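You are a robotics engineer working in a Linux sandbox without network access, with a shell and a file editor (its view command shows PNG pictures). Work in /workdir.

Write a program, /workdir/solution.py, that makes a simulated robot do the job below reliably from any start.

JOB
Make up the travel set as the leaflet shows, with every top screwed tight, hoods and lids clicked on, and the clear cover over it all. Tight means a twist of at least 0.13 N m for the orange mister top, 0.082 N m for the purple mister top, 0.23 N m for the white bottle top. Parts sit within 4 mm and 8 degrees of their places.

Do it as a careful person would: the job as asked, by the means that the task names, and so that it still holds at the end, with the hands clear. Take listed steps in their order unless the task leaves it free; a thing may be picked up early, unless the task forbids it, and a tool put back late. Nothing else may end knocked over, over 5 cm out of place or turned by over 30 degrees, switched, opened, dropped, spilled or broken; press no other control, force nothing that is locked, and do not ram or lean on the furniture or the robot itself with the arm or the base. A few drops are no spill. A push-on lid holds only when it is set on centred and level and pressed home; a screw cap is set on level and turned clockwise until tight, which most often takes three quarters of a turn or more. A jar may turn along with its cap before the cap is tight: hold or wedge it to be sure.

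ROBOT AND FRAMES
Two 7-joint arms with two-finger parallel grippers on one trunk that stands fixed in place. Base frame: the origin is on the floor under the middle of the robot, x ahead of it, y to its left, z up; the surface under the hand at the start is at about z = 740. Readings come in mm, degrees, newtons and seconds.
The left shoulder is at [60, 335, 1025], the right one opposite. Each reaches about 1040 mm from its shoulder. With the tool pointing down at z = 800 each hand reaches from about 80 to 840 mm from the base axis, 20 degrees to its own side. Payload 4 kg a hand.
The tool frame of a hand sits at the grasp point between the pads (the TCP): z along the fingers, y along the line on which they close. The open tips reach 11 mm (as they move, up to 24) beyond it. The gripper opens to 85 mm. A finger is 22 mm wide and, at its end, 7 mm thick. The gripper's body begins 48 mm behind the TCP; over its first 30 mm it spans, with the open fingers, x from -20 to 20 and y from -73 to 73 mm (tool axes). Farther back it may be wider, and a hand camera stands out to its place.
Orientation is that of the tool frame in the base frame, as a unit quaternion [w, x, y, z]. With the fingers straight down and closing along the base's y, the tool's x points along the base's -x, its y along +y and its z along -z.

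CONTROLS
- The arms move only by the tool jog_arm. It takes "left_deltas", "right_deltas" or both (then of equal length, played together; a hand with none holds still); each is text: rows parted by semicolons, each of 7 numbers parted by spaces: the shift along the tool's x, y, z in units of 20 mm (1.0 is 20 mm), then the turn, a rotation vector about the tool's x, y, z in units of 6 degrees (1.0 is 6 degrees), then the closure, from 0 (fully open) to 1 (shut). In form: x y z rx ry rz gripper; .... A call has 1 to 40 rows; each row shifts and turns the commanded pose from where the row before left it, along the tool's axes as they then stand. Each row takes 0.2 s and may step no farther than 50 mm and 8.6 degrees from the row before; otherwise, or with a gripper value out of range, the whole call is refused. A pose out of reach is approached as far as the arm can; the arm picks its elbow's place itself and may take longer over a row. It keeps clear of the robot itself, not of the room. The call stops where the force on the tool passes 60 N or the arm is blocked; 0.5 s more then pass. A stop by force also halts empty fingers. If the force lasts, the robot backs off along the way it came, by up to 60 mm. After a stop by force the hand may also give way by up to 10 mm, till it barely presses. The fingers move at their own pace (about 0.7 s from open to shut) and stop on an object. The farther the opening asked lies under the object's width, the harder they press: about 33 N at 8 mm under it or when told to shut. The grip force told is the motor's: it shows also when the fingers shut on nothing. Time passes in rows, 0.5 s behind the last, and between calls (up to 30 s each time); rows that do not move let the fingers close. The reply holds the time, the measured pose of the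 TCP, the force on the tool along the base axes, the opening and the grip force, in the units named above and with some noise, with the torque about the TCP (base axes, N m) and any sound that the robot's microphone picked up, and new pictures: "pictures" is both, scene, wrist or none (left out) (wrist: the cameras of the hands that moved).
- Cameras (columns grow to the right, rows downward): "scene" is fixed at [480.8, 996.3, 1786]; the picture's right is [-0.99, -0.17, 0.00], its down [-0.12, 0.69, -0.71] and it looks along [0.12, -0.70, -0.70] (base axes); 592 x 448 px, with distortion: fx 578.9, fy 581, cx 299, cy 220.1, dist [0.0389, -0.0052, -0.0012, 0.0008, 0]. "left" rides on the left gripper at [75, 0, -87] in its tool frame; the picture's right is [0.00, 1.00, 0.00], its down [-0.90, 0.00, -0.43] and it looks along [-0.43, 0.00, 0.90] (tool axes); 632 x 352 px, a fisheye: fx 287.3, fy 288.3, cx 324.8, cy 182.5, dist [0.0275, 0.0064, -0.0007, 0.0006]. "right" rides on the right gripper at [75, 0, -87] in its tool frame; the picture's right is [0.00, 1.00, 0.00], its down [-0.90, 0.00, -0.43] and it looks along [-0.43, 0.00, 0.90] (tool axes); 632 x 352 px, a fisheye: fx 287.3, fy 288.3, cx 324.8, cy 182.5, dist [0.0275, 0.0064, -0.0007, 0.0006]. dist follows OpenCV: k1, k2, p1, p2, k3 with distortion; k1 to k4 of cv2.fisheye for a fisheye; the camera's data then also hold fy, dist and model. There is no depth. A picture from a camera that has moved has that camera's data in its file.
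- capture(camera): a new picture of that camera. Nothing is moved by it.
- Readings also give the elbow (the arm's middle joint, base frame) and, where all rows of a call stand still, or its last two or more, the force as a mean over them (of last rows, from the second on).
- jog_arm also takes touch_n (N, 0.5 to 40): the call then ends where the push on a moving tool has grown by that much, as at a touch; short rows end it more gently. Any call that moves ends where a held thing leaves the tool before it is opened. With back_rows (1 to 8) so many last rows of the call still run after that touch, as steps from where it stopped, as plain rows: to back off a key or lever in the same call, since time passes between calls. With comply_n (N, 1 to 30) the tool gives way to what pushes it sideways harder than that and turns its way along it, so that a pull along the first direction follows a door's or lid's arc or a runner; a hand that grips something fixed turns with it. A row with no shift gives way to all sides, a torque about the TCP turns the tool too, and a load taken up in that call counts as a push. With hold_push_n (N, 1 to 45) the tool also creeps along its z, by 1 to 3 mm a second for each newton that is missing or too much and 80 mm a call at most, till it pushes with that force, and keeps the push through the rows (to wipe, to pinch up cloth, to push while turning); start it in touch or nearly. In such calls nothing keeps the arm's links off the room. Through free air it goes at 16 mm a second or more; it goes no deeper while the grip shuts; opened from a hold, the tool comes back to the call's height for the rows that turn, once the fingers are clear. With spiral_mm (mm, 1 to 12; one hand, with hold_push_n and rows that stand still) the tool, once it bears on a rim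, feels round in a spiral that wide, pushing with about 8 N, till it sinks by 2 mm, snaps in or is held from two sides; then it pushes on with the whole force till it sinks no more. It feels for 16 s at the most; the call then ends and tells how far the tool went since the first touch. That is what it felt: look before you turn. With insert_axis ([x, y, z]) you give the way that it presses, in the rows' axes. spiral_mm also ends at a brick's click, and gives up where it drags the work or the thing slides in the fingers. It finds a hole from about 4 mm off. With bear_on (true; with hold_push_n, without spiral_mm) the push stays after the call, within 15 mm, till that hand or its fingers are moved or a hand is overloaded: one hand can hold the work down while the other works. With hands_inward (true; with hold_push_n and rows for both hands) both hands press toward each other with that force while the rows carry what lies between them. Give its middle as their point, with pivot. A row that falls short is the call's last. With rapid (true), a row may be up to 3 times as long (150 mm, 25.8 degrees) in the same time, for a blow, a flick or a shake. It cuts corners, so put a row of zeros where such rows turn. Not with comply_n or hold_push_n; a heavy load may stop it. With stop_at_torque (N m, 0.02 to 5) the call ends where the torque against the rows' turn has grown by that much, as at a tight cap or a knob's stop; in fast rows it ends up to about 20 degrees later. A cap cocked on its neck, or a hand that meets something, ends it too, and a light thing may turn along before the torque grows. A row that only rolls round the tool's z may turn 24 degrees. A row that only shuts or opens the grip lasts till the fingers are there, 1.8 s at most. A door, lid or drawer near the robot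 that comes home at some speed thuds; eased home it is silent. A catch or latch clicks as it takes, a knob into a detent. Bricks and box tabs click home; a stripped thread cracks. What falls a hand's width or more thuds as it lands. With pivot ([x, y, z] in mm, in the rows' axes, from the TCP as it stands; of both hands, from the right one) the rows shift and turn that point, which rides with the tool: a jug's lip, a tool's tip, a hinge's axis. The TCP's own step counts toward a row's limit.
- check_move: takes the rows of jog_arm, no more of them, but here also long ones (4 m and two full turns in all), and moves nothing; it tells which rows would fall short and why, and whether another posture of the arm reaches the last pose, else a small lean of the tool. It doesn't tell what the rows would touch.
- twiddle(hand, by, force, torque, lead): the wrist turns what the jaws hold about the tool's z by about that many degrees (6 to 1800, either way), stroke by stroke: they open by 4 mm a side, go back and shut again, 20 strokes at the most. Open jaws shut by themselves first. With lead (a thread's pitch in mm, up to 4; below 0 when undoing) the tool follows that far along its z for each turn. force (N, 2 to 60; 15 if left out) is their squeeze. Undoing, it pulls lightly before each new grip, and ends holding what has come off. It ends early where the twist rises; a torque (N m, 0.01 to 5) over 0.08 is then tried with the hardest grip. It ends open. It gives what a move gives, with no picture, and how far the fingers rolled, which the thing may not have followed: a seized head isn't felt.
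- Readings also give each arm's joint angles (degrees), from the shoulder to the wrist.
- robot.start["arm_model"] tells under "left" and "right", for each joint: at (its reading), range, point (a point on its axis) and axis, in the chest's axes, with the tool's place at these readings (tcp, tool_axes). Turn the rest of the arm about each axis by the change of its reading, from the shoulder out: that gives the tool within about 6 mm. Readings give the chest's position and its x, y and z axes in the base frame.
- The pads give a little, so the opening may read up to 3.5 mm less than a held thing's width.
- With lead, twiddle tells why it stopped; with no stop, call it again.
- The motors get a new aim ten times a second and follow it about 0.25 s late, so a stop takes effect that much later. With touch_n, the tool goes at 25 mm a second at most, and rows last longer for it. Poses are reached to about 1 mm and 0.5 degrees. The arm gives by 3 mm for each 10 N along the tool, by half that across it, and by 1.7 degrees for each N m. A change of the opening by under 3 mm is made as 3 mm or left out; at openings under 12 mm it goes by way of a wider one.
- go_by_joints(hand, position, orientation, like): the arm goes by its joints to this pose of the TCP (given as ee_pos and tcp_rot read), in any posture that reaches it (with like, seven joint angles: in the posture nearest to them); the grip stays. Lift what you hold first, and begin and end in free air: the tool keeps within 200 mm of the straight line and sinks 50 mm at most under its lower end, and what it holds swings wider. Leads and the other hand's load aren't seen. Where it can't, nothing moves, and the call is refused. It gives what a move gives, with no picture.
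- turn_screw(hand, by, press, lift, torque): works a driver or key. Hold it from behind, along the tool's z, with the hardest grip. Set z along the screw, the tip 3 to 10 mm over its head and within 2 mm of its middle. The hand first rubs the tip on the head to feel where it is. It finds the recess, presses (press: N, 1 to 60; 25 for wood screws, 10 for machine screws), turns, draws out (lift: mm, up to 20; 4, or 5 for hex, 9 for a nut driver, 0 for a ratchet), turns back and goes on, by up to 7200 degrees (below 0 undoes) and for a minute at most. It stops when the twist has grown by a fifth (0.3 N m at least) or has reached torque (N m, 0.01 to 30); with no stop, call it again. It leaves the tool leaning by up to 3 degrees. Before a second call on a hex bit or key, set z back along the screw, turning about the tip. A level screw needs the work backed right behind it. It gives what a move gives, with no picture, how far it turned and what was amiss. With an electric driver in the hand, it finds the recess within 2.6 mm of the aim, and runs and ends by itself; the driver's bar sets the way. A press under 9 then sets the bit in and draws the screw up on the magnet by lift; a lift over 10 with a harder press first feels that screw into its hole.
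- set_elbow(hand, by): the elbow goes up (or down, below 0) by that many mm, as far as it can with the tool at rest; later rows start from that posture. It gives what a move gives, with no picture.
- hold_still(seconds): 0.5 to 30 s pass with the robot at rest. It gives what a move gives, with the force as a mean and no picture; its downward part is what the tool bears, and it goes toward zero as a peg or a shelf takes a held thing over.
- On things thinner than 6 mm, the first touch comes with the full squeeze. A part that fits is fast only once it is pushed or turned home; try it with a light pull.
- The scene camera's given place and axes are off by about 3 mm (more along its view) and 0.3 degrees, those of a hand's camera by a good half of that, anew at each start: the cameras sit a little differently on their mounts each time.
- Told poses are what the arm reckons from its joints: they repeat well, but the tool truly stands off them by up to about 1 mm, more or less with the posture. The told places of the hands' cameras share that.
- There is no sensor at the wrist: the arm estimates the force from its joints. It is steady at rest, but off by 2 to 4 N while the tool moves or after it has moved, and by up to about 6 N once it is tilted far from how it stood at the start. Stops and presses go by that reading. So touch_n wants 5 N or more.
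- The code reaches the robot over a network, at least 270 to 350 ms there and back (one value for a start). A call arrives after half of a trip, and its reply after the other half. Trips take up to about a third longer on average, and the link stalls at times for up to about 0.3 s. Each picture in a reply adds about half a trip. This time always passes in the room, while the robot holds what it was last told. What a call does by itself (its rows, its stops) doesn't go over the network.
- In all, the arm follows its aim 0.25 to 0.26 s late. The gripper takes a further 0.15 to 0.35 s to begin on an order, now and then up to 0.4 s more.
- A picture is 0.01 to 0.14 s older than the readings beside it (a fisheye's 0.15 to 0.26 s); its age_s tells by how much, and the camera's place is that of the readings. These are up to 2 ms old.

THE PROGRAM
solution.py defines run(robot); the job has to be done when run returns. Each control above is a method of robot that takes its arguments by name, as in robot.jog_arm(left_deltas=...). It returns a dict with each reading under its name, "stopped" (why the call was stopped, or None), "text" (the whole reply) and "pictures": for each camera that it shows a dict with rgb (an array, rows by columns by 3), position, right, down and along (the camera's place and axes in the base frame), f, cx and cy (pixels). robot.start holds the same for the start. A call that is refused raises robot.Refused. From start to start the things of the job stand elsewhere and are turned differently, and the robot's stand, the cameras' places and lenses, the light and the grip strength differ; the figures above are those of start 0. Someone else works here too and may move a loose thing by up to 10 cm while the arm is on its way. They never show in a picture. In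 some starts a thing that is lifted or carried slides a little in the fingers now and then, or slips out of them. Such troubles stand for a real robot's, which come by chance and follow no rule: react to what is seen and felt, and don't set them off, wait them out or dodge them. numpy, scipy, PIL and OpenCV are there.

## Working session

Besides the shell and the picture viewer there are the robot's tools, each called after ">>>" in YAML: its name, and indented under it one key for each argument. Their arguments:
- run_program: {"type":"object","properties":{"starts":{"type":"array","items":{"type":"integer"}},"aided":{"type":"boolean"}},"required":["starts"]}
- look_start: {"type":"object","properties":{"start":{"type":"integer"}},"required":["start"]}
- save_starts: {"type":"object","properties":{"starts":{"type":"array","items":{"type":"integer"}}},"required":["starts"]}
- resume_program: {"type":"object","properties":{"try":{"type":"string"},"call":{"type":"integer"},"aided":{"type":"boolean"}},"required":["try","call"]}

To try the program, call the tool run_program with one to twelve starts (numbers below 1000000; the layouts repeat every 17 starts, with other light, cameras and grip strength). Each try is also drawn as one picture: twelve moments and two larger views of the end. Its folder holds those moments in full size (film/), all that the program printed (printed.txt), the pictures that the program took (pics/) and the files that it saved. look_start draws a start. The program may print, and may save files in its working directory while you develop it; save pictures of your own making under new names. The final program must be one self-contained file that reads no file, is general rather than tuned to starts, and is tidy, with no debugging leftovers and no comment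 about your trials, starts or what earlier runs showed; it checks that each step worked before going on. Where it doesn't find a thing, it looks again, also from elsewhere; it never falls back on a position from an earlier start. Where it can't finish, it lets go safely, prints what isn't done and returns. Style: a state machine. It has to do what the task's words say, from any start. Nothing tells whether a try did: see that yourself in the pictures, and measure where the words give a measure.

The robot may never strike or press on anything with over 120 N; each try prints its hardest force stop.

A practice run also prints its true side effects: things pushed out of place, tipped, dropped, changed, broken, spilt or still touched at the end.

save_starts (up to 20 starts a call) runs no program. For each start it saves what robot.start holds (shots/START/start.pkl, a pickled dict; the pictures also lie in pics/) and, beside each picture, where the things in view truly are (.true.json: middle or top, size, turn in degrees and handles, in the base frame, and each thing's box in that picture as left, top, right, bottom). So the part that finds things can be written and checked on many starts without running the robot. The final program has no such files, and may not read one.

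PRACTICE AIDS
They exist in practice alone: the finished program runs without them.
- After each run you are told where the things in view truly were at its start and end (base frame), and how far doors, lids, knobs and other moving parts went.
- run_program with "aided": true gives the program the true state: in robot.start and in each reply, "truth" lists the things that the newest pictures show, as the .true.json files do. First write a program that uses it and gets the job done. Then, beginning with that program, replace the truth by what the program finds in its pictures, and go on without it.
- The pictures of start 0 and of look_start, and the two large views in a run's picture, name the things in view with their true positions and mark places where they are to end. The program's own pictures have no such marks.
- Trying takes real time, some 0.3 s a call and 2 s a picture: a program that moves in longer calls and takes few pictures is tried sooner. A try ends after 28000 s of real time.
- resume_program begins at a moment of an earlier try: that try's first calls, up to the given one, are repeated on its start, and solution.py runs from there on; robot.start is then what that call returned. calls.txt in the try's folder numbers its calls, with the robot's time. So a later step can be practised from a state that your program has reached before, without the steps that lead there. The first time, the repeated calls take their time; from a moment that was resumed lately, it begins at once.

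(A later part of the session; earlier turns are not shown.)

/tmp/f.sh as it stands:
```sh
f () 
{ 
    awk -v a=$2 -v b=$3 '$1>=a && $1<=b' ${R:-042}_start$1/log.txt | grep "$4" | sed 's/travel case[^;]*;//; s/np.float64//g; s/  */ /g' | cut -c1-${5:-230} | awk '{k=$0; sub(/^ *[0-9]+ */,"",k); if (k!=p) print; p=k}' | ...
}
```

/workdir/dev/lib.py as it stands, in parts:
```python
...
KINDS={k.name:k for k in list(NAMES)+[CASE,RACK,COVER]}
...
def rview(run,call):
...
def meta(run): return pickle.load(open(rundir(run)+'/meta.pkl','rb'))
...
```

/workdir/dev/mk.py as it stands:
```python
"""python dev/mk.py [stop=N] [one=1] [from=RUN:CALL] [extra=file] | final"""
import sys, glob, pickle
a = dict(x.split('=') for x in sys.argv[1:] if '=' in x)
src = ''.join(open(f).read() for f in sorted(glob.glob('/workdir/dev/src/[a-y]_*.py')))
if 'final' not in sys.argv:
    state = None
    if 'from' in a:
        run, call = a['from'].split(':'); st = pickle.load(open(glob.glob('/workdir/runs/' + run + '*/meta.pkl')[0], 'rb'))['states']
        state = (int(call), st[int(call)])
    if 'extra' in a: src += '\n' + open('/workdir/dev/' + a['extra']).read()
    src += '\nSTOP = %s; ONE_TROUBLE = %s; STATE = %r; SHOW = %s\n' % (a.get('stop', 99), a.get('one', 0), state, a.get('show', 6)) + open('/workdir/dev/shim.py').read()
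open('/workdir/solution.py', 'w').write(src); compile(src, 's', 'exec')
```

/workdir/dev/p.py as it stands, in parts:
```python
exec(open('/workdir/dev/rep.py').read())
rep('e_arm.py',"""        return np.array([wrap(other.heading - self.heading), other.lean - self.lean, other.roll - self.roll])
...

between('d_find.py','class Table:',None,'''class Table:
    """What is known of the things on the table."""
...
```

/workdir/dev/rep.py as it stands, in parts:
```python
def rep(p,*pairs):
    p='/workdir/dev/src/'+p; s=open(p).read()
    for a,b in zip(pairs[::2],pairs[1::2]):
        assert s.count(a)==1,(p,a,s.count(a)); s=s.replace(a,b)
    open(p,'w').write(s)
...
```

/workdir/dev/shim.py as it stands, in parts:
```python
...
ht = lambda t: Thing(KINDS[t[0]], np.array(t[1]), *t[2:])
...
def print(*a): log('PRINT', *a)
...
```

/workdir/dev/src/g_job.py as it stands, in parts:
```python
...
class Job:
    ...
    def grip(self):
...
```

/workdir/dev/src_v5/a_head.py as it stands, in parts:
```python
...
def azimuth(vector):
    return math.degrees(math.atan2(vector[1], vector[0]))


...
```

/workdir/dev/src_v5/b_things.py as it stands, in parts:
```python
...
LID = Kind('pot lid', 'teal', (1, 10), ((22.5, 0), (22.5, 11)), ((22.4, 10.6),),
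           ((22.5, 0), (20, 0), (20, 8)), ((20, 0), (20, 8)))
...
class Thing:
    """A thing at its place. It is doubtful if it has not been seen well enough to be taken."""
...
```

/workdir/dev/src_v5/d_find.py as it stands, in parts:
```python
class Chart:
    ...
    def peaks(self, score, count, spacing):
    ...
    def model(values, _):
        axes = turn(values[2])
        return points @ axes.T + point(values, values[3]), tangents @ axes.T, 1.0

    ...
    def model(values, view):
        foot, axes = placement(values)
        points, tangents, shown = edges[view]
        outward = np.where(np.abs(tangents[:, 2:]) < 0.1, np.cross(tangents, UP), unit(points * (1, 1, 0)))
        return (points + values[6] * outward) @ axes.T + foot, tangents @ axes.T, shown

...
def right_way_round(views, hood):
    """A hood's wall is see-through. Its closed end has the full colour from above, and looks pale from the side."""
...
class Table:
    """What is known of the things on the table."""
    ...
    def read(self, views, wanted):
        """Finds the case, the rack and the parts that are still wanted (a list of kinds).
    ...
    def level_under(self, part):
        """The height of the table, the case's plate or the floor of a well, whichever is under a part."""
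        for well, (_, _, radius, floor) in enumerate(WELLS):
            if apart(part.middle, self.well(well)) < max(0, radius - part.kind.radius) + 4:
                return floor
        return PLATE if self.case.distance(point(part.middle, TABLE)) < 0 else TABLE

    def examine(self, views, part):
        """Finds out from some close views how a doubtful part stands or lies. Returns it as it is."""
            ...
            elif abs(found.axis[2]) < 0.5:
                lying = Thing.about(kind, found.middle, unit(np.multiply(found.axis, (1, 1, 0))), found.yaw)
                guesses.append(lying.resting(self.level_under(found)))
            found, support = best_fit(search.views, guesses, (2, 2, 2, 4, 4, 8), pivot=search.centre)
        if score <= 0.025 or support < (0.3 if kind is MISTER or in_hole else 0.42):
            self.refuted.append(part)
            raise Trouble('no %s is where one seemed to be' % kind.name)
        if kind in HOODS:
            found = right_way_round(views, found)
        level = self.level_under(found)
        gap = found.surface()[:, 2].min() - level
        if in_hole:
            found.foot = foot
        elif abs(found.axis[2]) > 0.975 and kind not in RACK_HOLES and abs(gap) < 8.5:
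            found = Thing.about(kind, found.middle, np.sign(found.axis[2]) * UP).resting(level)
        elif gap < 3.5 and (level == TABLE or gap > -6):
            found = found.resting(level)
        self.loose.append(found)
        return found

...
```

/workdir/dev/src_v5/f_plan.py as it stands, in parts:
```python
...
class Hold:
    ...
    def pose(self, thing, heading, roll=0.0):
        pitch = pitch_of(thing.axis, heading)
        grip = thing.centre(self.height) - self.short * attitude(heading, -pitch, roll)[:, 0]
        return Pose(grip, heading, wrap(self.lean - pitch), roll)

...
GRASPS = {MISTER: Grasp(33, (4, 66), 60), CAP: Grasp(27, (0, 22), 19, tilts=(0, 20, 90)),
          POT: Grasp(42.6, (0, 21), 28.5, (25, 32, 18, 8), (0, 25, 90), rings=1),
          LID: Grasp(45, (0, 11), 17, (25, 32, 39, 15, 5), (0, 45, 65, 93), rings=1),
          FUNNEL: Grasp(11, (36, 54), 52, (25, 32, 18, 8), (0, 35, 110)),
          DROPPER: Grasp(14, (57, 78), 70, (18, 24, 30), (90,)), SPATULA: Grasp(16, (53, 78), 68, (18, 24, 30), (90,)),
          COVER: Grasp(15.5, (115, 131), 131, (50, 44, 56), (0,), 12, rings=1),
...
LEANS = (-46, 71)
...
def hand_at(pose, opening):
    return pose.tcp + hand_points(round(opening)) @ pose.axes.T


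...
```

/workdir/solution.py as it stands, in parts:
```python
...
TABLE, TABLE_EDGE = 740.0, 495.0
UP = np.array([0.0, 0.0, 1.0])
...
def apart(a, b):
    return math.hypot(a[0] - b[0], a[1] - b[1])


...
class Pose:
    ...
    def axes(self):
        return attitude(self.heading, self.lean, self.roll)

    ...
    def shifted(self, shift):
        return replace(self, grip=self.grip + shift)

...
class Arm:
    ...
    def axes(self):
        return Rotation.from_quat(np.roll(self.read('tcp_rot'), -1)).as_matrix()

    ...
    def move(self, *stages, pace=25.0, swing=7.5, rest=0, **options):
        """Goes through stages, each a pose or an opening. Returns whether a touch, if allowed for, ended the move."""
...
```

```bash
cd /workdir/runs; R=048; . /tmp/f.sh; f 10 0 2000 "inspected\|plan \|truth.*lid" 210 26; grep -n "^LID\|^POT" -A2 ../dev/src/b_things.py
```

```text
 13 plan left cream pot(560.0,114.0,740.0 y0.0 ax0.0,0.0) take [560. 114. 768.5] h-39.8 l25.0 r0.0 leave [652.6 156.8 786.5] h-16.7 l25.0 r0.0 Hold(lean=25, height=28.5, short=0.0) 
 38 inspected choose cream pot(592.0,58.5,740.0 y0.0 ax0.0,0.0)
 38 plan left cream pot(592.0,58.5,740.0 y0.0 ax0.0,0.0) take [592. 58.5 768.5] h4.5 l18.0 r0.0 leave [652.5 156.3 786.5] h-16.8 l18.0 r0.0 Hold(lean=18, height=28.5, short=0.0) 
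 60 plan left cream pot(538.0,190.0,740.0 y0.0 ax0.0,0.0) take [538. 190. 768.5] h-16.9 l25.0 r0.0 leave [667.6 92.9 786.5] h-21.7 l25.0 r0.0 Hold(lean=25, height=28.5, short=0.0) 
 80 plan left pot lid(660.0,268.0,740.0 y0.0 ax0.0,0.0) take [660. 268. 757.] h9.6 l65.0 r0.0 leave [562.8 162.8 760. ] h45.0 l-41.0 r0.0 Hold(lean=65, height=(17.0), short=(0.0)) VIA pot lid(551.3,151.3,764.7 
 99 inspected choose pot lid(570.5,171.2,751.0 y0.0 t180 az-180)
 99 plan left pot lid(570.5,171.2,751.0 y0.0 t180 az-180) take [567.4 170. 757. ] h20.0 l65.0 r0.0 leave [561.3 170. 766.7] h-0.0 l-22.0 r0.0 Hold(lean=-115, height=(-6.0), short=(-3.333333333333333)) VIA pot l
 119 inspected choose pot lid(557.5,169.5,762.5 y-89.8 t90 az-180)
 119 plan left pot lid(557.5,169.5,762.5 y-89.8 t90 az-180) take [540.5 169.5 762.5] h0.2 l44.9 r0.0 leave [555. 135. 757.] h42.0 l-45.0 r0.0 Hold(lean=-45, height=(17.0), short=(0.0)) VIA pot lid(555.0,135.0,7
 137 inspected choose pot lid(554.6,135.7,740.0 y0.0 ax0.0,0.0)
 137 plan left pot lid(554.6,135.7,740.0 y0.0 ax0.0,0.0) take [554.6 135.7 757. ] h-21.9 l25.0 r0.0 leave [652.2 156.8 799. ] h-16.7 l25.0 r0.0 Hold(lean=25, height=17, short=0.0) 
 163 plan left pot lid(744.0,310.0,740.0 y0.0 ax0.0,0.0) take [740.9 308.8 757. ] h21.9 l65.0 r0.0 leave [695. 298. 763.2] h-90.0 l-41.0 r0.0 Hold(lean=65, height=(17.0), short=(3.333333333333334)) VIA pot lid(
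 183 inspected choose pot lid(695.7,285.8,751.0 y0.0 t180 az-180)
 183 plan left pot lid(695.7,285.8,751.0 y0.0 t180 az-180) take [692.6 284.6 757. ] h20.0 l55.0 r0.0 leave [695. 273.7 766.7] h-90.0 l-32.0 r0.0 Hold(lean=-125, height=(-6.0), short=(-3.333333333333333)) VIA po
 202 inspected choose pot lid(693.5,289.3,762.7 y0.3 t91 az-90)
 202 plan left pot lid(693.5,289.3,762.7 y0.3 t91 az-90) take [693.6 272.3 765.7] h-89.6 l-35.8 r0.0 leave [692.1 288.4 757. ] h27.9 l55.0 r0.0 Hold(lean=55, height=(17.0), short=(3.333333333333334)) VIA pot li
 221 inspected choose pot lid(695.4,290.9,751.0 y0.0 t180 az-180)
 221 plan left pot lid(695.4,290.9,751.0 y0.0 t180 az-180) take [695.4 290.9 757. ] h-80.0 l-35.0 r0.0 leave [686.9 281.9 763.4] h45.0 l52.0 r0.0 Hold(lean=145, height=(-6.0), short=(0.0)) VIA pot lid(691.1,286
 240 inspected choose pot lid(691.9,297.5,762.6 y134.7 t90 az-135)
 240 plan left pot lid(691.9,297.5,762.6 y134.7 t90 az-135) take [679.8 285.5 762.5] h44.9 l55.4 r0.0 leave [690. 300. 757.] h-75.2 l-35.0 r0.0 Hold(lean=-35, height=(17.0), short=(0.0)) VIA pot lid(690.0,300.0
 260 inspected choose pot lid(690.4,300.1,751.0 y0.0 t180 az-180)
 260 plan left pot lid(690.4,300.1,751.0 y0.0 t180 az-180) take [690.4 300.1 757. ] h-80.0 l-35.0 r0.0 leave [681.9 291.9 763.4] h45.0 l52.0 r0.0 Hold(lean=145, height=(-6.0), short=(0.0)) VIA pot lid(686.1,296
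 279 inspected choose pot lid(692.5,302.4,762.6 y135.8 t90 az-134)
 279 plan left pot lid(692.5,302.4,762.6 y135.8 t90 az-134) take [680.7 290.2 762.5] h45.8 l55.4 r0.0 leave [660. 265. 757.] h-70.7 l-35.0 r0.0 Hold(lean=-35, height=(17.0), short=(0.0)) VIA pot lid(660.0,265.0
 307 plan left funnel(584.0,296.0,740.0 y0.0 ax0.0,0.0) take [584. 296. 792.] h3.7 l25.0 r0.0 leave [682.9 26.2 810. ] h-26.4 l25.0 r0.0 Hold(lean=25, height=52, short=0.0) 
 331 inspected choose funnel(683.5,19.9,764.7 y196.0 t17 az104)
82:POT = Kind('cream pot', 'white', (2, 28), ((21.3, 0), (21.3, 21), (19.5, 22), (19.5, 30)), ((16.25, 30), (19.5, 30)),
83-           ((16.25, 4), (21.3, 21), (21, 0.5)), ((16.25, 4), (16.25, 30)))
84:LID = Kind('pot lid', 'teal', (1, 10), ((22.5, 0), (22.5, 11)), ((22.4, 10.6),),
85-           ((22.5, 0), (20, 0), (20, 8)), ((20, 0), (20, 8)))
86-FUNNEL = Kind('funnel', 'red', (1, 50), ((23, 0), (23, 3), (5.7, 35), (4.8, 54)), ((23.1, 2), (3, 54.5)),
```

```bash
cd /workdir; cat > /tmp/e.py <<'E'
exec(open('/workdir/dev/rep.py').read())
rep('d_find.py',
"""            found = right_way_round(views, found)
        level = self.level_under(found)
        gap =""", """            found = right_way_round(views, found)
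        elif kind is LID and abs(found.axis[2]) < 0.5 and np.dot(found.axis, part.axis) < -0.8:
            # On its edge a lid looks much the same from both sides, so it is taken to face as it did before.
            found = found.flipped
        level = self.level_under(found)
        gap =""")
E
python /tmp/e.py; cat > dev/t_lid.py <<'E'
exec(open('/workdir/dev/lib.py').read())
r = '048_start10'; M = meta(r); ht = lambda t: Thing(KINDS[t[0]], np.array(t[1]), *t[2:])
for end in (119, 202, 240, 279):
    calls = sorted(k for k in M if isinstance(k, int) and k <= end)[-4:]
    d = M['states'][max(k for k in M['states'] if k < calls[0])]
    t = Table(); t.case, t.rack = ht(d['case']), ht(d['rack']); t.loose = [ht(x) for x in d['loose']]; t.placed = [(w, ht(x)) for w, x in d['placed']]
    part = next(p for p in t.loose if p.kind is LID and p.doubtful)
    f = t.examine([rview(r, c) for c in calls], part)
    print(end, 'laid az %.0f t %.0f' % (azimuth(part.axis), part.tilt), '-> az %.0f t %.0f' % (azimuth(f.axis), f.tilt), f.middle)
E
python dev/t_lid.py; cat dev/src/a_head.py dev/src/b_things.py
```

```text
119 laid az 180 t 93 -> az -180 t 90 [552.04 169.5  762.51]
202 laid az 90 t 93 -> az 90 t 89 [693.53 283.83 762.58]
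240 laid az 45 t 93 -> az 45 t 90 [687.97 293.66 762.53]
279 laid az 45 t 93 -> az 46 t 90 [688.71 298.48 762.54]
"""Makes up the travel set: bottles, tops, hoods, pots, lids and tools go into the case, the cover over them.

Lengths are in mm, angles in degrees, forces in N. A hand's attitude is given by its heading (where the
fingers point, seen from above), its lean from the vertical and its roll about the heading.
"""
import contextlib
import copy
import functools
import itertools
import math
from dataclasses import dataclass, replace

import cv2
import numpy as np
from scipy.spatial import cKDTree
from scipy.spatial.transform import Rotation

TABLE, TABLE_EDGE = 740.0, 495.0
UP = np.array([0.0, 0.0, 1.0])
HANDS = ('left', 'right')
TRAVEL_HEIGHT = 950.0


class Trouble(Exception):
    """A step did not go as it should."""


class Knock(Trouble):
    """A hand or its load has run into something."""


# ---------------------------------------------------------------------------------------------- geometry

def turn(angle):
    c, s = math.cos(math.radians(angle)), math.sin(math.radians(angle))
    return np.array([[c, -s, 0.0], [s, c, 0.0], [0.0, 0.0, 1.0]])


def attitude(heading, lean, roll=0.0):
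    """Tool axes, with the camera on the upper, far side of the fingers."""
    (c, cr), (s, sr) = np.cos(np.radians((lean, roll))), np.sin(np.radians((lean, roll)))
    return turn(heading) @ np.array([[c, 0.0, s], [-s * sr, -cr, c * sr], [s * cr, -sr, -c * cr]])


def swung(axis):
    """The shortest rotation that brings the vertical onto an axis."""
    spin, c, s = turn(azimuth(axis)), axis[2], math.hypot(axis[0], axis[1])
    return spin @ np.array([[c, 0.0, s], [0.0, 1.0, 0.0], [-s, 0.0, c]]) @ spin.T


def pitch_of(axis, heading):
    """How far an axis leans from the vertical toward a heading."""
    return math.degrees(math.atan2(turn(heading)[:, 0] @ axis, axis[2]))


def azimuth(vector):
    return math.degrees(math.atan2(vector[1], vector[0]))


def unit(vectors):
    return vectors / (np.linalg.norm(vectors, axis=-1, keepdims=True) + 1e-9)


def wrap(angle, period=360.0):
    return (angle + period / 2) % period - period / 2


def point(xy, z):
    return np.array([xy[0], xy[1], z], float)


def apart(a, b):
    return math.hypot(a[0] - b[0], a[1] - b[1])


def circle(radius, height, count=48):
    """Points of a level circle round the z axis, and the tangents at them."""
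    a = np.linspace(0, 2 * np.pi, count, endpoint=False)
    c, s = np.cos(a), np.sin(a)
    return np.stack([radius * c, radius * s, np.full(count, float(height))], 1), np.stack([-s, c, 0 * a], 1)


def line(a, b, pitch=3.0):
    """Points along a straight edge, short of its ends, and the tangents at them."""
    a, b = np.array(a, float), np.array(b, float)
    length = np.linalg.norm(b - a)
    t = np.linspace(1.2, length - 1.2, max(2, int(length / pitch)))[:, None] / length
    return a + t * (b - a), np.tile((b - a) / length, (len(t), 1))


def joined(edges):
    return np.vstack([e[0] for e in edges]), np.vstack([e[1] for e in edges])


def rectangle(length, width, height, pitch=3.0):
    corners = [(u * length / 2, v * width / 2, height) for u, v in ((-1, -1), (1, -1), (1, 1), (-1, 1))]
    return joined([line(corners[i - 1], corners[i], pitch) for i in range(4)])


# ----------------------------------------------------------------------------------------------- gripper

# The point between the finger tips lies this far beyond the TCP. The camera's place is given from that point.
GRIP_DEPTH = 12.0
CAMERA = np.array([75.0, 0.0, -87.0 - GRIP_DEPTH])


def finger_links(opening):
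    """The links of one finger: outline in the tool's (y, z) plane and half width along x."""
    y = opening / 2
    tip = math.sqrt(57.5 ** 2 - (y - 5.7) ** 2) - 33
    swing = math.radians(40) - math.asin((y - 5.7) / 57.5)
    elbow = np.array([30.6 + 31.8 * math.cos(swing - 0.13), -83.5 + 31.8 * math.sin(swing - 0.13)])
    knuckle = np.array([y + 25.5, tip - 51])
    inner = np.array([y + 7.5, tip - 44.5])
    return [
        ([(y, tip), (y + 7.3, tip), (y + 7.3, tip - 38), (y, tip - 38)], 11.0),
        ([(y + 7, tip - 17), (y + 12, tip - 22), (y + 15, tip - 36), (y + 7, tip - 38)], 9.0),
        ([(y + 2, tip - 38), (y + 14, tip - 36), knuckle + (3, 5.5), knuckle + (6, 0), knuckle + (0, -6),
          inner + (-4, -6)], 13.5),
        ([knuckle + (0, 6), knuckle + (6, 2), elbow + (6, 0), elbow + (-6, 0), knuckle + (-6, 0)], 10.0),
        ([inner + (0, 6), inner + (6, 2), (19, -79), (7, -77), inner + (-6, 2)], 19.5),
        ([elbow + (6, 0), (37, -90), (25, -83), elbow + (-4, 5)], 10.0)]


def finger_corners(opening):
    """Corner points, in the tool frame, of each link of both fingers."""
    return [np.array([(x, side * y, z) for y, z in outline for x in (-half, half)])
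            for outline, half in finger_links(opening) for side in (-1, 1)]


def prism(outline, half, pitch=6.0):
    """Points (a, b, c) on a prism: its outline is given in (a, b), and c runs from -half to half."""
    outline = np.array(outline, float)
    rim = np.vstack([np.linspace(a, b, math.ceil(apart(a, b) / pitch), endpoint=False)
                     for a, b in zip(outline, np.roll(outline, -1, 0))])
    return np.vstack([np.column_stack([rim, np.full(len(rim), c)]) for c in np.linspace(-half, half, 2 + int(half / 6))])


@functools.cache
def hand_points(opening):
    """Points, in the tool frame, all over the fingers, the body, the wrist and the camera."""
    palm = ([(-22, -48), (22, -48), (38, -78), (38, -96), (-38, -96), (-38, -78)], 19.0)
    fittings = (([(-55, -78), (-30, -78), (-30, -118), (-55, -118)], 18.0),
                ([(62, -95), (91, -80), (101, -100), (72, -114), (38, -124), (38, -112)], 14.0),
                ([(38, -136), (84, -136), (84, -160), (38, -160)], 46.0))
    parts = [prism(*link)[:, (2, 0, 1)] * (1, side, 1) for link in finger_links(opening) for side in (-1, 1)]
    parts += [prism(*palm)[:, (2, 0, 1)]] + [prism(*fitting)[:, (0, 2, 1)] for fitting in fittings]
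    parts += [circle(38 if z > -190 else 48, z, 24)[0] for z in range(-96, -330, -14)]
    return np.vstack(parts)

# ------------------------------------------------------------------------------------------------ things

# Log red/green and blue/green against the table, the spread of these, and the range of log brightness.
COLOURS = {
    'green': ((-0.50, -0.16), 0.09, -2.2, 0.4), 'yellow': ((0.13, -0.60), 0.09, -2.0, 0.5),
    'pink': ((0.42, 0.32), 0.09, -2.4, 0.3), 'orange': ((0.46, -0.43), 0.09, -1.5, 0.1),
    'purple': ((0.26, 0.71), 0.11, -1.7, 0.1), 'red': ((0.84, -0.03), 0.13, -2.0, -0.2),
    'teal': ((-0.61, 0.14), 0.10, -1.4, 0.4), 'white': ((-0.055, 0.12), 0.045, -1.0, 0.8),
    'clear': ((0.0, 0.02), 0.06, -0.7, 0.8), 'black': ((-0.07, 0.18), 0.13, -3.0, -1.0),
    'wood': ((0.21, -0.22), 0.08, -1.3, 0.1), 'plate': ((-0.18, 0.22), 0.05, -0.7, 0.5),
    'navy': ((-0.29, 0.36), 0.08, -1.6, -0.3), 'paper': ((-0.045, 0.11), 0.055, -0.15, 0.9),
    'veil': ((-0.05, 0.105), 0.03, -0.8, -0.25), 'veiled table': ((-0.022, 0.056), 0.022, -0.55, -0.15),
    'veiled plate': ((-0.10, 0.165), 0.033, -0.85, -0.05)}


@dataclass(frozen=True, eq=False)
class Kind:
    """A round thing, described by pairs of radius and height over its foot.

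    Its rings are the edges that tell it from above, its rims are the other ones. It has its colour from the
    first to the last of the tinted heights, and at the start its foot is at the given z.
    """
    name: str
    colour: str
    tinted: tuple
    profile: tuple
    rings: tuple
    rims: tuple = ()
    hollow: tuple = ((0, 0),)
    foot: float = TABLE

    @property
    def height(self):
        return self.profile[-1][1]

    @property
    def tail(self):
        return -self.profile[0][1]

    @property
    def radius(self):
        return max(r for r, _ in self.profile)

    def radius_at(self, height):
        radii, heights = zip(*self.profile)
        return np.interp(height, heights, radii, 0, 0)

    def holds(self, points):
        """Which points lie inside the material."""
        radii, heights = zip(*self.hollow)
        out, z = np.hypot(points[..., 0], points[..., 1]), points[..., 2]
        return (out < self.radius_at(z) - 0.3) & (out > np.interp(z, heights, radii, -1, -1) + 0.3)

    def slices(self):
        """Radii and heights of circles all along the outside."""
        return np.vstack([np.linspace(a, b, 2 + int((b[1] - a[1]) / 9)) for a, b in zip(self.profile, self.profile[1:])])


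def squeeze_bottle(colour):
    return Kind(colour + ' bottle', colour, (2, 80), ((18, 0), (18, 63), (10, 70), (10, 86)), ((7, 86), (17.7, 64)),
                ((17.3, 0.5),), ((7, 3), (7, 86)))


def mister_top(colour):
    profile = ((1.6, -68), (1.6, -26), (3.5, -20), (3.5, -0.1), (12, 0), (12, 16), (8.5, 16.5), (8.5, 22), (7, 23), (7, 38))
    return Kind(colour + ' mister top', colour, (2, 36), profile, ((6.8, 37), (12.1, 16)), ((12, 0),), foot=818.0)


def hood(colour):
    return Kind(colour + ' hood', colour, (4, 24), ((11, 0), (11, 24)), ((10.8, 24),), ((11, 0),))


MISTER = Kind('mister bottle', 'clear', (2, 88), ((16.5, 0), (16.5, 68), (9.5, 75), (9.5, 90)),
              ((9.2, 90), (16.3, 68), (15.5, 1)))
GREEN, YELLOW, PINK = (squeeze_bottle(colour) for colour in ('green', 'yellow', 'pink'))
ORANGE_TOP, PURPLE_TOP = mister_top('orange'), mister_top('purple')
ORANGE_HOOD, PURPLE_HOOD = hood('orange'), hood('purple')
CAP = Kind('white bottle top', 'white', (2, 20), ((13.5, 0), (13.5, 22)), ((13.15, 21.3),),
           ((13.4, 0), (11, 0), (11, 17)), ((11, 0), (11, 17)))
POT = Kind('cream pot', 'white', (2, 28), ((21.3, 0), (21.3, 21), (19.5, 22), (19.5, 30)), ((16.25, 30), (19.5, 30)),
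           ((16.25, 4), (21.3, 21), (21, 0.5)), ((16.25, 4), (16.25, 30)))
LID = Kind('pot lid', 'teal', (1, 10), ((22.5, 0), (22.5, 11)), ((22.4, 10.6),),
           ((22.5, 0), (20, 0), (20, 8)), ((20, 0), (20, 8)))
FUNNEL = Kind('funnel', 'red', (1, 50), ((23, 0), (23, 3), (5.7, 35), (4.8, 54)), ((23.1, 2), (3, 54.5)),
              hollow=((21.5, 0), (4, 35), (3, 54)))
DROPPER = Kind('dropper', 'black', (58, 80), ((3.7, 0), (3.7, 55), (7, 56), (7, 78), (5, 81), (2, 85)), ((7.1, 78),),
               ((3.8, 3), (7, 57)), foot=746.0)
SPATULA = Kind('spatula', 'red', (3, 75), ((3.7, 0), (3.7, 50), (8, 51), (8, 78)), (), ((3.8, 3),), foot=746.0)
PADDLE = (16, 3)
HOODS, STICKS = (ORANGE_HOOD, PURPLE_HOOD), (DROPPER, SPATULA)


@dataclass(frozen=True, eq=False)
class Fixture:
    """A box-like thing. Its blocks and its marks, of the telling colour, are (from u, to u, width, top z)."""
    name: str
    colour: str
    blocks: tuple
    marks: tuple
    foot: float = TABLE
    tail: float = 0.0

    @property
    def height(self):
        return max(top for *_, top in self.blocks) - TABLE


CASE = Fixture('case', 'plate', ((-156, 156, 136, 770),), ((-151, 151, 126, 770),))
RACK = Fixture('rack', 'wood', ((-112, -3, 40, 818), (-112, 112, 48, 768)),
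               ((-110, 110, 38, 766), (-112, 112, 48, 744)))
COVER = Fixture('cover', 'navy', ((-155, 155, 134, 853), (-30, 30, 15, 872)),
                ((-30, 30, 15, 870), (-30, 30, 15, 860)))

PLATE = 770.0
# The case's wells: place along and across it, radius, and height of the floor.
WELLS = ((-120, 31, 16.7, 748), (-60, 31, 16.7, 748), (0, 31, 18.15, 748), (60, 31, 18.15, 748),
         (120, 31, 18.15, 748), (-112, -31, 21.8, 758), (-46, -31, 21.8, 758), (22, -31, 23.3, 758),
         (80, -31, 3.95, 748), (125, -31, 3.95, 748))
RACK_HOLES = {PURPLE_TOP: -85, ORANGE_TOP: -30, SPATULA: 35, DROPPER: 85}
# In the order in which they are searched for, the plainest first.
LOOSE = {GREEN: 1, YELLOW: 1, PINK: 1, FUNNEL: 1, LID: 2, POT: 2, PURPLE_HOOD: 1, ORANGE_HOOD: 1, CAP: 3, MISTER: 2}


def outline(kind, eye, pitch=1.6):
    """The edges of a part for an eye in its own frame: points, tangents, and which of them are in sight."""
    if kind is COVER:
        points, tangents = joined([rectangle(305.5, 128.8, 0, 4), rectangle(59, 15.2, kind.height, 1.5)])
        return points, tangents, np.ones(len(points), bool)
    edges = [circle(r, h, int((50 + 3 * r) / pitch)) for r, h in kind.rings + kind.rims]
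    if kind is SPATULA:
        edges.append(rectangle(*PADDLE, kind.height, 0.6 * pitch))
    real = [True] * sum(len(points) for points, _ in edges)
    facing = azimuth(eye)
    for (r0, h0), (r1, h1) in zip(kind.profile, kind.profile[1:]):
        cosine = (r0 + (r1 - r0) * (eye[2] - h0) / (h1 - h0)) / (math.hypot(eye[0], eye[1]) + 1e-6)
        for side in (-1, 1) if h1 - h0 > 8 else ():
            out = turn(facing + side * math.degrees(math.acos(np.clip(cosine, -1, 1))))[:, 0]
            if kind is SPATULA and h1 == kind.height:
                out = np.sign(out) * (*PADDLE, 0) / PADDLE[0]
            edges.append(line(r0 * out + h0 * UP, r1 * out + h1 * UP, pitch))
            real += [abs(cosine) < 0.5] * len(edges[-1][0])
    points, tangents = joined(edges)
    rays = points[:, None] + np.arange(2.5, 100)[:, None] * unit(eye - points)[:, None]
    return points, tangents, np.array(real) & ((kind is MISTER) | ~kind.holds(rays).any(1))


@dataclass(eq=False)
class Thing:
    """A thing at its place. It is doubtful if it has not been seen well enough to be taken."""
    kind: object
    xy: np.ndarray
    foot: float = TABLE
    yaw: float = 0.0
    axis: tuple = (0.0, 0.0, 1.0)
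    doubtful: bool = False

    @classmethod
    def about(cls, kind, middle, axis, yaw=0.0):
        foot = middle - (kind.height - kind.tail) / 2 * np.array(axis)
        return cls(kind, foot[:2], foot[2], yaw, tuple(axis))

    @property
    def frame(self):
        return swung(self.axis) @ turn(self.yaw)

    @property
    def upright(self):
        return self.tilt < 3

    @property
    def tilt(self):
        return math.degrees(math.atan2(math.hypot(*self.axis[:2]), self.axis[2]))

    @property
    def in_order(self):
        """Whether it is known to stand as such things do at the start."""
        return self.upright and abs(self.foot - self.kind.foot) < 2 and not self.doubtful

    @property
    def flipped(self):
        return Thing.about(self.kind, self.middle, -np.array(self.axis), self.yaw)

    @property
    def top(self):
        return self.centre(self.kind.height)

    @property
    def middle(self):
        return self.centre((self.kind.height - self.kind.tail) / 2)

    def centre(self, height=0.0):
        return point(self.xy, self.foot) + height * np.array(self.axis)

    def at(self, u, v=0.0):
        return self.xy + turn(self.yaw)[:2, :2] @ (u, v)

    def hulls(self):
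        """Sets of points whose convex hulls cover the thing."""
        if isinstance(self.kind, Fixture):
            hulls = [np.array([(u, v, z) for u in np.linspace(a, b, 20) for v in np.linspace(-w / 2, w / 2, 9)
                               for z in (0, top - TABLE)]) for a, b, w, top in self.kind.blocks]
        else:
            rims = [circle(r, h, 12)[0] for r, h in self.kind.slices]
            hulls = [np.vstack(pair) for pair in zip(rims, rims[1:])]
        frame = self.frame
        return [self.centre() + hull @ frame.T for hull in hulls]

    def surface(self):
        return np.vstack(self.hulls())

    @property
    def highest(self):
        return self.surface()[:, 2].max()

    def resting(self, level):
        """The same thing, with its lowest point at a level."""
        return replace(self, foot=self.foot + level - self.surface()[:, 2].min())

    def distance(self, points):
        """How far each of some points is from the thing, or from the space under it."""
        if isinstance(self.kind, Fixture):
            local = (points - self.centre()) @ self.frame
            gaps = np.array([np.stack([np.abs(local[..., 0] - (a + b) / 2) - (b - a) / 2, np.abs(local[..., 1]) - w / 2,
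                                       local[..., 2] - top + TABLE], -1) for a, b, w, top in self.kind.blocks])
        else:
            gaps = np.array([np.stack([np.hypot(points[..., 0] - x, points[..., 1] - y) - r, points[..., 2] - z], -1)
                             for x, y, z, r in self._columns()])
        return (np.linalg.norm(np.maximum(gaps, 0), axis=-1) + np.minimum(gaps.max(-1), 0)).min(0)

    def _columns(self):
        """Upright cylinders (x, y, top z, radius) that hold a round thing."""
        slices = dict(self.kind.slices).items() if self.upright else self.kind.slices
        return [(*self.centre(h) + r * math.hypot(*self.axis[:2]) * UP, r) for r, h in slices]
```

```bash
cd /workdir; cat dev/src/e_arm.py; python dev/mk.py final; awk 'length > 130' solution.py | wc -l; awk '{ if (length > m) m = length } END { print m }' solution.py; python -m pyflakes solution.py 2>&1 | head; grep -n -i "truth\|debug\|open(\|pickle\|imwrite\|start [0-9]\|trial\|earlier run" solution.py | head; grep -n "#" solution.py | grep -v -- "-----" | cut -c1-150 | head -70
```

```text
# ------------------------------------------------------------------------------------------------ moving

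SHOULDERS = {'left': np.array([60.0, 335.0, 1025.0]), 'right': np.array([60.0, -335.0, 1025.0])}
REACH, FULL_REACH, UPPER_ARM, FOREARM, WRIST_BEND = 712.0, 724.0, 420.0, 314.0, 108.0


def bearing(side, xy):
    return azimuth(xy[:2] - SHOULDERS[side][:2])


@dataclass(frozen=True, eq=False)
class Pose:
    """Where the point between the finger tips is, and the hand's attitude."""
    grip: np.ndarray
    heading: float
    lean: float
    roll: float = 0.0

    @classmethod
    def of(cls, tcp, axes):
        heading = azimuth(axes[:, 1]) + 90
        x, _, z = turn(heading)[:, 0] @ axes
        return cls(tcp + GRIP_DEPTH * axes[:, 2], wrap(heading), azimuth((x, z)), -math.degrees(math.asin(axes[2, 1])))

    @property
    def axes(self):
        return attitude(self.heading, self.lean, self.roll)

    @property
    def tcp(self):
        return self.grip - GRIP_DEPTH * self.axes[:, 2]

    @property
    def ahead(self):
        return turn(self.heading)[:, 0]

    def shifted(self, shift):
        return replace(self, grip=self.grip + shift)

    def over(self, xy):
        return replace(self, grip=point(xy, self.grip[2]))

    def at_height(self, z):
        return replace(self, grip=point(self.grip, z))

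    def turn_to(self, other):
        """The changes of heading, lean and roll on the way to another pose. A wide turn goes by the front."""
        swing = wrap(other.heading - self.heading)
        swing = swing if abs(swing) < 120 else wrap(other.heading) - wrap(self.heading)
        return np.array([swing, other.lean - self.lean, other.roll - self.roll])

    def toward(self, other, share):
        return Pose(self.grip + share * (other.grip - self.grip),
                    *((self.heading, self.lean, self.roll) + share * self.turn_to(other)))

    def arm_line(self, side):
        """From a shoulder to the wrist."""
        return self.tcp - 309.5 * self.axes[:, 2] - SHOULDERS[side]

    def spare(self, side, reach=REACH):
        """How much is left of an arm's range here. It is less than 0 if the arm can't take this pose."""
        line = self.arm_line(side)
        length = np.linalg.norm(line)
        at_wrist = math.acos(np.clip((FOREARM ** 2 + length ** 2 - UPPER_ARM ** 2) / (2 * FOREARM * length), -1, 1))
        bend = math.degrees(math.acos(self.axes[:, 2] @ unit(line)) - at_wrist)
        return min(reach - length, 2 * (length - 300), 4 * (WRIST_BEND - bend))

    def within_reach(self, side):
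        """The same pose, leaned forward and drawn toward the shoulder as far as need be."""
        pose = replace(self, lean=max(self.lean, min(0.0, 0.4 * (self.grip[2] - 960))))
        x, y, z = pose.arm_line(side)
        share = min(1.0, math.sqrt(REACH ** 2 - z ** 2) / math.hypot(x, y))
        return pose.shifted((share - 1) * np.array([x, y, 0.0]))


PARKED = {'left': Pose(np.array([400.0, 450.0, 1040.0]), 20, 10),
          'right': Pose(np.array([400.0, -450.0, 1040.0]), -20, 10)}


class Arm:
    """One arm with its gripper and camera. It keeps track of the pose that it was last told."""

    def __init__(self, robot, side, reading):
        self.robot, self.side, self.reading = robot, side, reading
        self.width = min(85.0, self.opening)
        self.told_tcp, self.told_axes = self.tcp, self.axes
        self.parked, self.sounds = False, []
        self.camera_offset, self.white = np.zeros(3), None

    def read(self, name):
        return np.array(self.reading['%s_%s' % (self.side, name)], float)

    @property
    def tcp(self):
        return self.read('ee_pos')

    @property
    def axes(self):
        return Rotation.from_quat(np.roll(self.read('tcp_rot'), -1)).as_matrix()

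    @property
    def pose(self):
        return Pose.of(self.tcp, self.axes)

    @property
    def told(self):
        return Pose.of(self.told_tcp, self.told_axes)

    @property
    def opening(self):
        return float(self.read('opening'))

    @property
    def push(self):
        return self.read('wrist_force')[2]

    @property
    def holding(self):
        return self.opening > self.width + 1.8

    @property
    def heard_click(self):
        return any('snap' in text or 'click' in text for text in self.sounds)

    def hulls(self):
        """Sets of points whose convex hulls cover the fingers."""
        return [self.tcp + corners @ self.axes.T for corners in finger_corners(self.opening)]

    def resync(self, share=1.0):
        """Takes the measured pose for the told one, so that the next move makes up for the difference."""
        error = Rotation.from_matrix(self.axes @ self.told_axes.T).as_rotvec()
        self.told_tcp = self.told_tcp + share * (self.tcp - self.told_tcp)
        self.told_axes = Rotation.from_rotvec(share * error).as_matrix() @ self.told_axes

    def _note(self, reply):
        self.reading.clear()
        self.reading.update(reply)
        self.sounds += [text for text in reply['text'].splitlines() if text.startswith('heard')]

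    def move(self, *stages, pace=25.0, swing=7.5, rest=0, **options):
        """Goes through stages, each a pose or an opening. Returns whether a touch, if allowed for, ended the move."""
        self.parked = False
        rows = []
        for stage in stages:
            if isinstance(stage, Pose):
                start = self.told
                angle = np.linalg.norm(start.turn_to(stage))
                count = max(1, math.ceil(max(np.linalg.norm(stage.grip - start.grip) / pace, angle / swing)))
                rows += [self._row(start.toward(stage, (i + 1) / count)) for i in range(count)]
            else:
                self.width = min(85.0, max(0.0, stage))
                rows.append(self._row())
        rows += [self._row()] * rest
        for first in range(0, len(rows), 40):
            self._note(self.robot.jog_arm(**{self.side + '_deltas': '; '.join(rows[first:first + 40])}, **options))
            stopped = self.reading['stopped']
            if stopped or 'out of reach' in self.reading['text']:
                self.resync()
                touched = stopped and 'held thing left' not in stopped
                if touched and 'touch_n' in options:
                    return True
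                raise (Knock if touched else Trouble)('the %s arm stopped: %s' % (self.side, stopped or 'out of reach'))
        return False

    def _row(self, pose=None):
        row = np.zeros(6)
        if pose is not None:
            row[:3] = self.told_axes.T @ (pose.tcp - self.told_tcp) / 20
            row[3:] = Rotation.from_matrix(self.told_axes.T @ pose.axes).as_rotvec(degrees=True) / 6
            self.told_tcp, self.told_axes = pose.tcp, pose.axes
        return ' '.join('%.5f' % value for value in (*row, 1 - self.width / 85))

    def line_up(self, pose, tolerance, spot=(0.0, 0.0, GRIP_DEPTH)):
        """Comes down to a pose again and again, till a spot (tool frame) is where it should be, seen from above."""
        for _ in range(6):
            self.move(pose.shifted(8 * UP), pose, pace=8)
            if np.linalg.norm(self.read('wrist_force')) > 15:
                raise Knock('the %s hand presses on something' % self.side)
            if apart(self.tcp + self.axes @ spot, pose.tcp + pose.axes @ spot) < tolerance:
                return
            self.resync(0.75)

    def rise(self, height=TRAVEL_HEIGHT):
        """Goes straight up out of the work, and on to a height at which nothing is in the way."""
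        self.resync()
        if self.told.grip[2] < height - 5:
            heights = np.arange(self.told.grip[2], height, 30)[1:]
            self.move(*(self.told.at_height(z).within_reach(self.side) for z in (*heights, height)))

    def travel(self, pose):
        """A long move through free air, into a posture that suits the work."""
        self.rise()
        self.parked = False
        first_joint = (1 if self.side == 'right' else -1) * bearing(self.side, pose.grip) - 35
        for lean in np.linspace(pose.lean, 20, 4):
            pose = replace(pose, lean=lean).within_reach(self.side)
            try:
                self._note(self.robot.go_by_joints(
                    hand=self.side, position=pose.tcp.tolist(), like=[first_joint, 40, -60, 100, 70, 45, -60],
                    orientation=np.roll(Rotation.from_matrix(pose.axes).as_quat(), 1).tolist()))
                break
            except self.robot.Refused:
                self.move(self.told.toward(PARKED[self.side], 0.3).within_reach(self.side))
        else:
            raise Trouble('the %s arm finds no way' % self.side)
        self.resync()
        if self.reading['stopped']:
            raise Knock('the %s arm stopped: %s' % (self.side, self.reading['stopped']))

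    def park(self):
        if not self.parked:
            self.travel(PARKED[self.side])
            self.parked = True

    def look(self, *stages):
        """Takes a picture, at rest at the end of a move."""
        self.move(*stages, rest=2, pictures='wrist')
        pictures = self.reading.get('pictures') or {}
        if self.side not in pictures:
            pictures = self.robot.capture(camera=self.side)['pictures']
        return View(pictures[self.side], self.tcp, self.axes, self.opening, self.camera_offset, self.white)

    def calibrate(self, views):
        """Learns the camera's true place and its colour cast from some views, and gives them back corrected."""
        self.camera_offset, self.white = camera_offset(views), np.median([view.table for view in views], 0)
        return [View(view.picture, view.tcp, view.tool, view.opening, self.camera_offset, self.white) for view in views]


class Load:
    """A part as it sits in a hand, in the tool's frame."""

    def __init__(self, part, tcp, axes):
        self.kind, self.surface = part.kind, (part.surface() - tcp) @ axes
        self.foot, self.axis = axes.T @ (part.centre() - tcp), axes.T @ part.axis
        self.yaw = part.yaw - Pose.of(tcp, axes).heading

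    @classmethod
    def gripped(cls, part, pose):
        """A part that the fingers have closed on, and so have brought into the plane midway between them."""
        across, axis = pose.axes[:, 1], np.array(part.axis)
        middle = part.middle - across * (across @ (part.middle - pose.grip))
        yaw = pose.heading + 90 if part.kind is SPATULA else part.yaw
        return cls(Thing.about(part.kind, middle, unit(axis - across * (across @ axis)), yaw), pose.tcp, pose.axes)

    def at(self, tcp, axes):
        foot = tcp + axes @ self.foot
        return Thing(self.kind, foot[:2], foot[2], self.yaw + Pose.of(tcp, axes).heading, tuple(axes @ self.axis))

    def pose(self, thing, heading, roll=0.0):
        """The hand's pose in which the part is where a thing stands."""
        lean = wrap(math.degrees(math.atan2(self.axis[0], -self.axis[2])) - pitch_of(thing.axis, heading))
        return Pose(thing.centre() - attitude(heading, lean, roll) @ (self.foot - (0, 0, GRIP_DEPTH)), heading, lean, roll)
5
133
python3.13: No module named pyflakes
102:# The point between the finger tips lies this far beyond the TCP. The camera's place is given from that point.
153:# Log red/green and blue/green against the table, the spread of these, and the range of log brightness.
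266:# The case's wells: place along and across it, radius, and height of the floor.
271:# In the order in which they are searched for, the plainest first.
1032:            # On its edge a lid looks much the same from both sides, so it is taken to face as it did before.
1406:# The least and the greatest lean of a hand at work.
1408:# A part that is set down with a greater tilt stays lying.
1410:# The hand that holds a bottle in its well does so with the very tips, this far short of the bottle's axis.
1665:# Where the cameras go to see the whole table, and how that round is varied (shift, heading) when it is made again.
1669:# How often a step may go wrong, end in a knock, or be planned, before it is given up.
1671:# Degrees by which a hand gives for each N m.
1742:    # Finding and taking a part.
1779:        # There may be room once the other parts of the same picture are out of the way.
1806:            # The cover hides most of the case once it is in the hand.
1831:        # The tips go right down to the table for a thin thing that lies there, or they would ride up on it.
1842:    # Bringing it to its place.
1882:            # Two cameras differ by a few mm, so a small shift says nothing.
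1995:    # Making it fast.
2090:                # The top is still loose, so this is the zero of the reading.
2097:    # Making sure.
2136:    # After trouble, and at the end.
```

```bash
cd /workdir; python - <<'E'
import ast, re, builtins, symtable
s = open('solution.py').read(); t = ast.parse(s)
names = [n.name for n in ast.walk(t) if isinstance(n, (ast.FunctionDef, ast.ClassDef))]
names += [x.id for n in t.body if isinstance(n, ast.Assign) for tg in n.targets for x in ast.walk(tg) if isinstance(x, ast.Name)]
names += [a.asname or a.name for n in t.body if isinstance(n, (ast.Import, ast.ImportFrom)) for a in n.names]
print('used once:', [n for n in set(names) if len(re.findall(r'\b%s\b' % n, s)) < 2 and not n.startswith('__')])
top = symtable.symtable(s, 's', 'exec'); known = {x.get_name() for x in top.get_symbols() if x.is_assigned() or x.is_imported() or x.is_namespace()} | set(dir(builtins))
def walk(tb):
    for x in tb.get_symbols():
        if x.is_global() and x.is_referenced() and x.get_name() not in known: print('undefined', tb.get_name(), x.get_name())
    for c in tb.get_children(): walk(c)
walk(top)
for f in ast.walk(t):
    if isinstance(f, ast.FunctionDef):
        st = {x.id for x in ast.walk(f) if isinstance(x, ast.Name) and isinstance(x.ctx, ast.Store)} | {a.arg for a in f.args.args}
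        ld = {x.id for x in ast.walk(f) if isinstance(x, ast.Name) and isinstance(x.ctx, ast.Load)}
        if st - ld - {'_', 'self'}: print('unused in', f.name, st - ld - {'_', 'self'})
E
awk 'length > 130 {print FILENAME": "$0}' dev/src/*.py; cat dev/src/c_view.py | head -5; tail -8 solution.py
```

```text
used once: []
undefined top self
dev/src/d_find.py:             order = order[(np.linalg.norm(middles[order] - middles[order[0]], axis=1) > 6) | (axes[order] @ axes[order[0]] < 0.95)]
dev/src/d_find.py:             part.doubtful = trusted is not None and not any(old.kind is part.kind and apart(old.xy, part.xy) < 12 for old in trusted)
dev/src/f_plan.py:         return any(LEANS[0] < pose.lean < LEANS[1] and hand_at(pose, GRASPS[kind].loose)[:, 2].min() > TABLE + 1 for pose in poses)
dev/src/f_plan.py:         spots += [(value, replace(model, xy=model.xy + xy)) for xy, value in chart.peaks(score, 6 if tilt else 14, 45) if value > 0]
dev/src/g_job.py:         if arm.move(take.shifted(-6 * thin * UP), pace=2.5 if thin else 5, touch_n=8) and arm.pose.grip[2] > take.grip[2] + 3 * thin:

# ------------------------------------------------------------------------------------------------ seeing

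class View:
    """A picture of a hand's camera, with the place that it was taken from."""
        return self.finish

    def finish(self):
        self.clear_hands()


def run(robot):
    Job(robot).run()
```

```bash
cd /workdir; cat > /tmp/e.py <<'E'
exec(open('/workdir/dev/rep.py').read())
rep('d_find.py',
"            order = order[(np.linalg.norm(middles[order] - middles[order[0]], axis=1) > 6) | (axes[order] @ axes[order[0]] < 0.95)]\n",
"            elsewhere = np.linalg.norm(middles[order] - middles[order[0]], axis=1) > 6\n"
"            order = order[elsewhere | (axes[order] @ axes[order[0]] < 0.95)]\n",
"            part.doubtful = trusted is not None and not any(old.kind is part.kind and apart(old.xy, part.xy) < 12 for old in trusted)\n",
"            part.doubtful = trusted is not None and not any(\n"
"                old.kind is part.kind and apart(old.xy, part.xy) < 12 for old in trusted)\n")
rep('f_plan.py',
"        return any(LEANS[0] < pose.lean < LEANS[1] and hand_at(pose, GRASPS[kind].loose)[:, 2].min() > TABLE + 1 for pose in poses)\n",
"        return any(LEANS[0] < pose.lean < LEANS[1] and hand_at(pose, GRASPS[kind].loose)[:, 2].min() > TABLE + 1\n"
"                   for pose in poses)\n",
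"        spots += [(value, replace(model, xy=model.xy + xy)) for xy, value in chart.peaks(score, 6 if tilt else 14, 45) if value > 0]\n",
"        peaks = chart.peaks(score, 6 if tilt else 14, 45)\n"
"        spots += [(value, replace(model, xy=model.xy + xy)) for xy, value in peaks if value > 0]\n")
rep('g_job.py',
"        if arm.move(take.shifted(-6 * thin * UP), pace=2.5 if thin else 5, touch_n=8) and arm.pose.grip[2] > take.grip[2] + 3 * thin:\n",
"        touched = arm.move(take.shifted(-6 * thin * UP), pace=2.5 if thin else 5, touch_n=8)\n"
"        if touched and arm.pose.grip[2] > take.grip[2] + 3 * thin:\n")
E
python /tmp/e.py && python dev/t_lid.py && python dev/mk.py final && cp solution.py dev/final_A.py && md5sum solution.py && wc -l solution.py && grep -c "SHIM" solution.py; diff -r dev/src_v5 dev/src | grep -c '^[<>]'
```

```text
119 laid az 180 t 93 -> az -180 t 90 [552.04 169.5  762.51]
202 laid az 90 t 93 -> az 90 t 89 [693.53 283.83 762.58]
240 laid az 45 t 93 -> az 45 t 90 [687.97 293.66 762.53]
279 laid az 45 t 93 -> az 46 t 90 [688.71 298.48 762.54]
cab9e42ac9809121a20476fa0b3fb08e  solution.py
2170 solution.py
0
33
```

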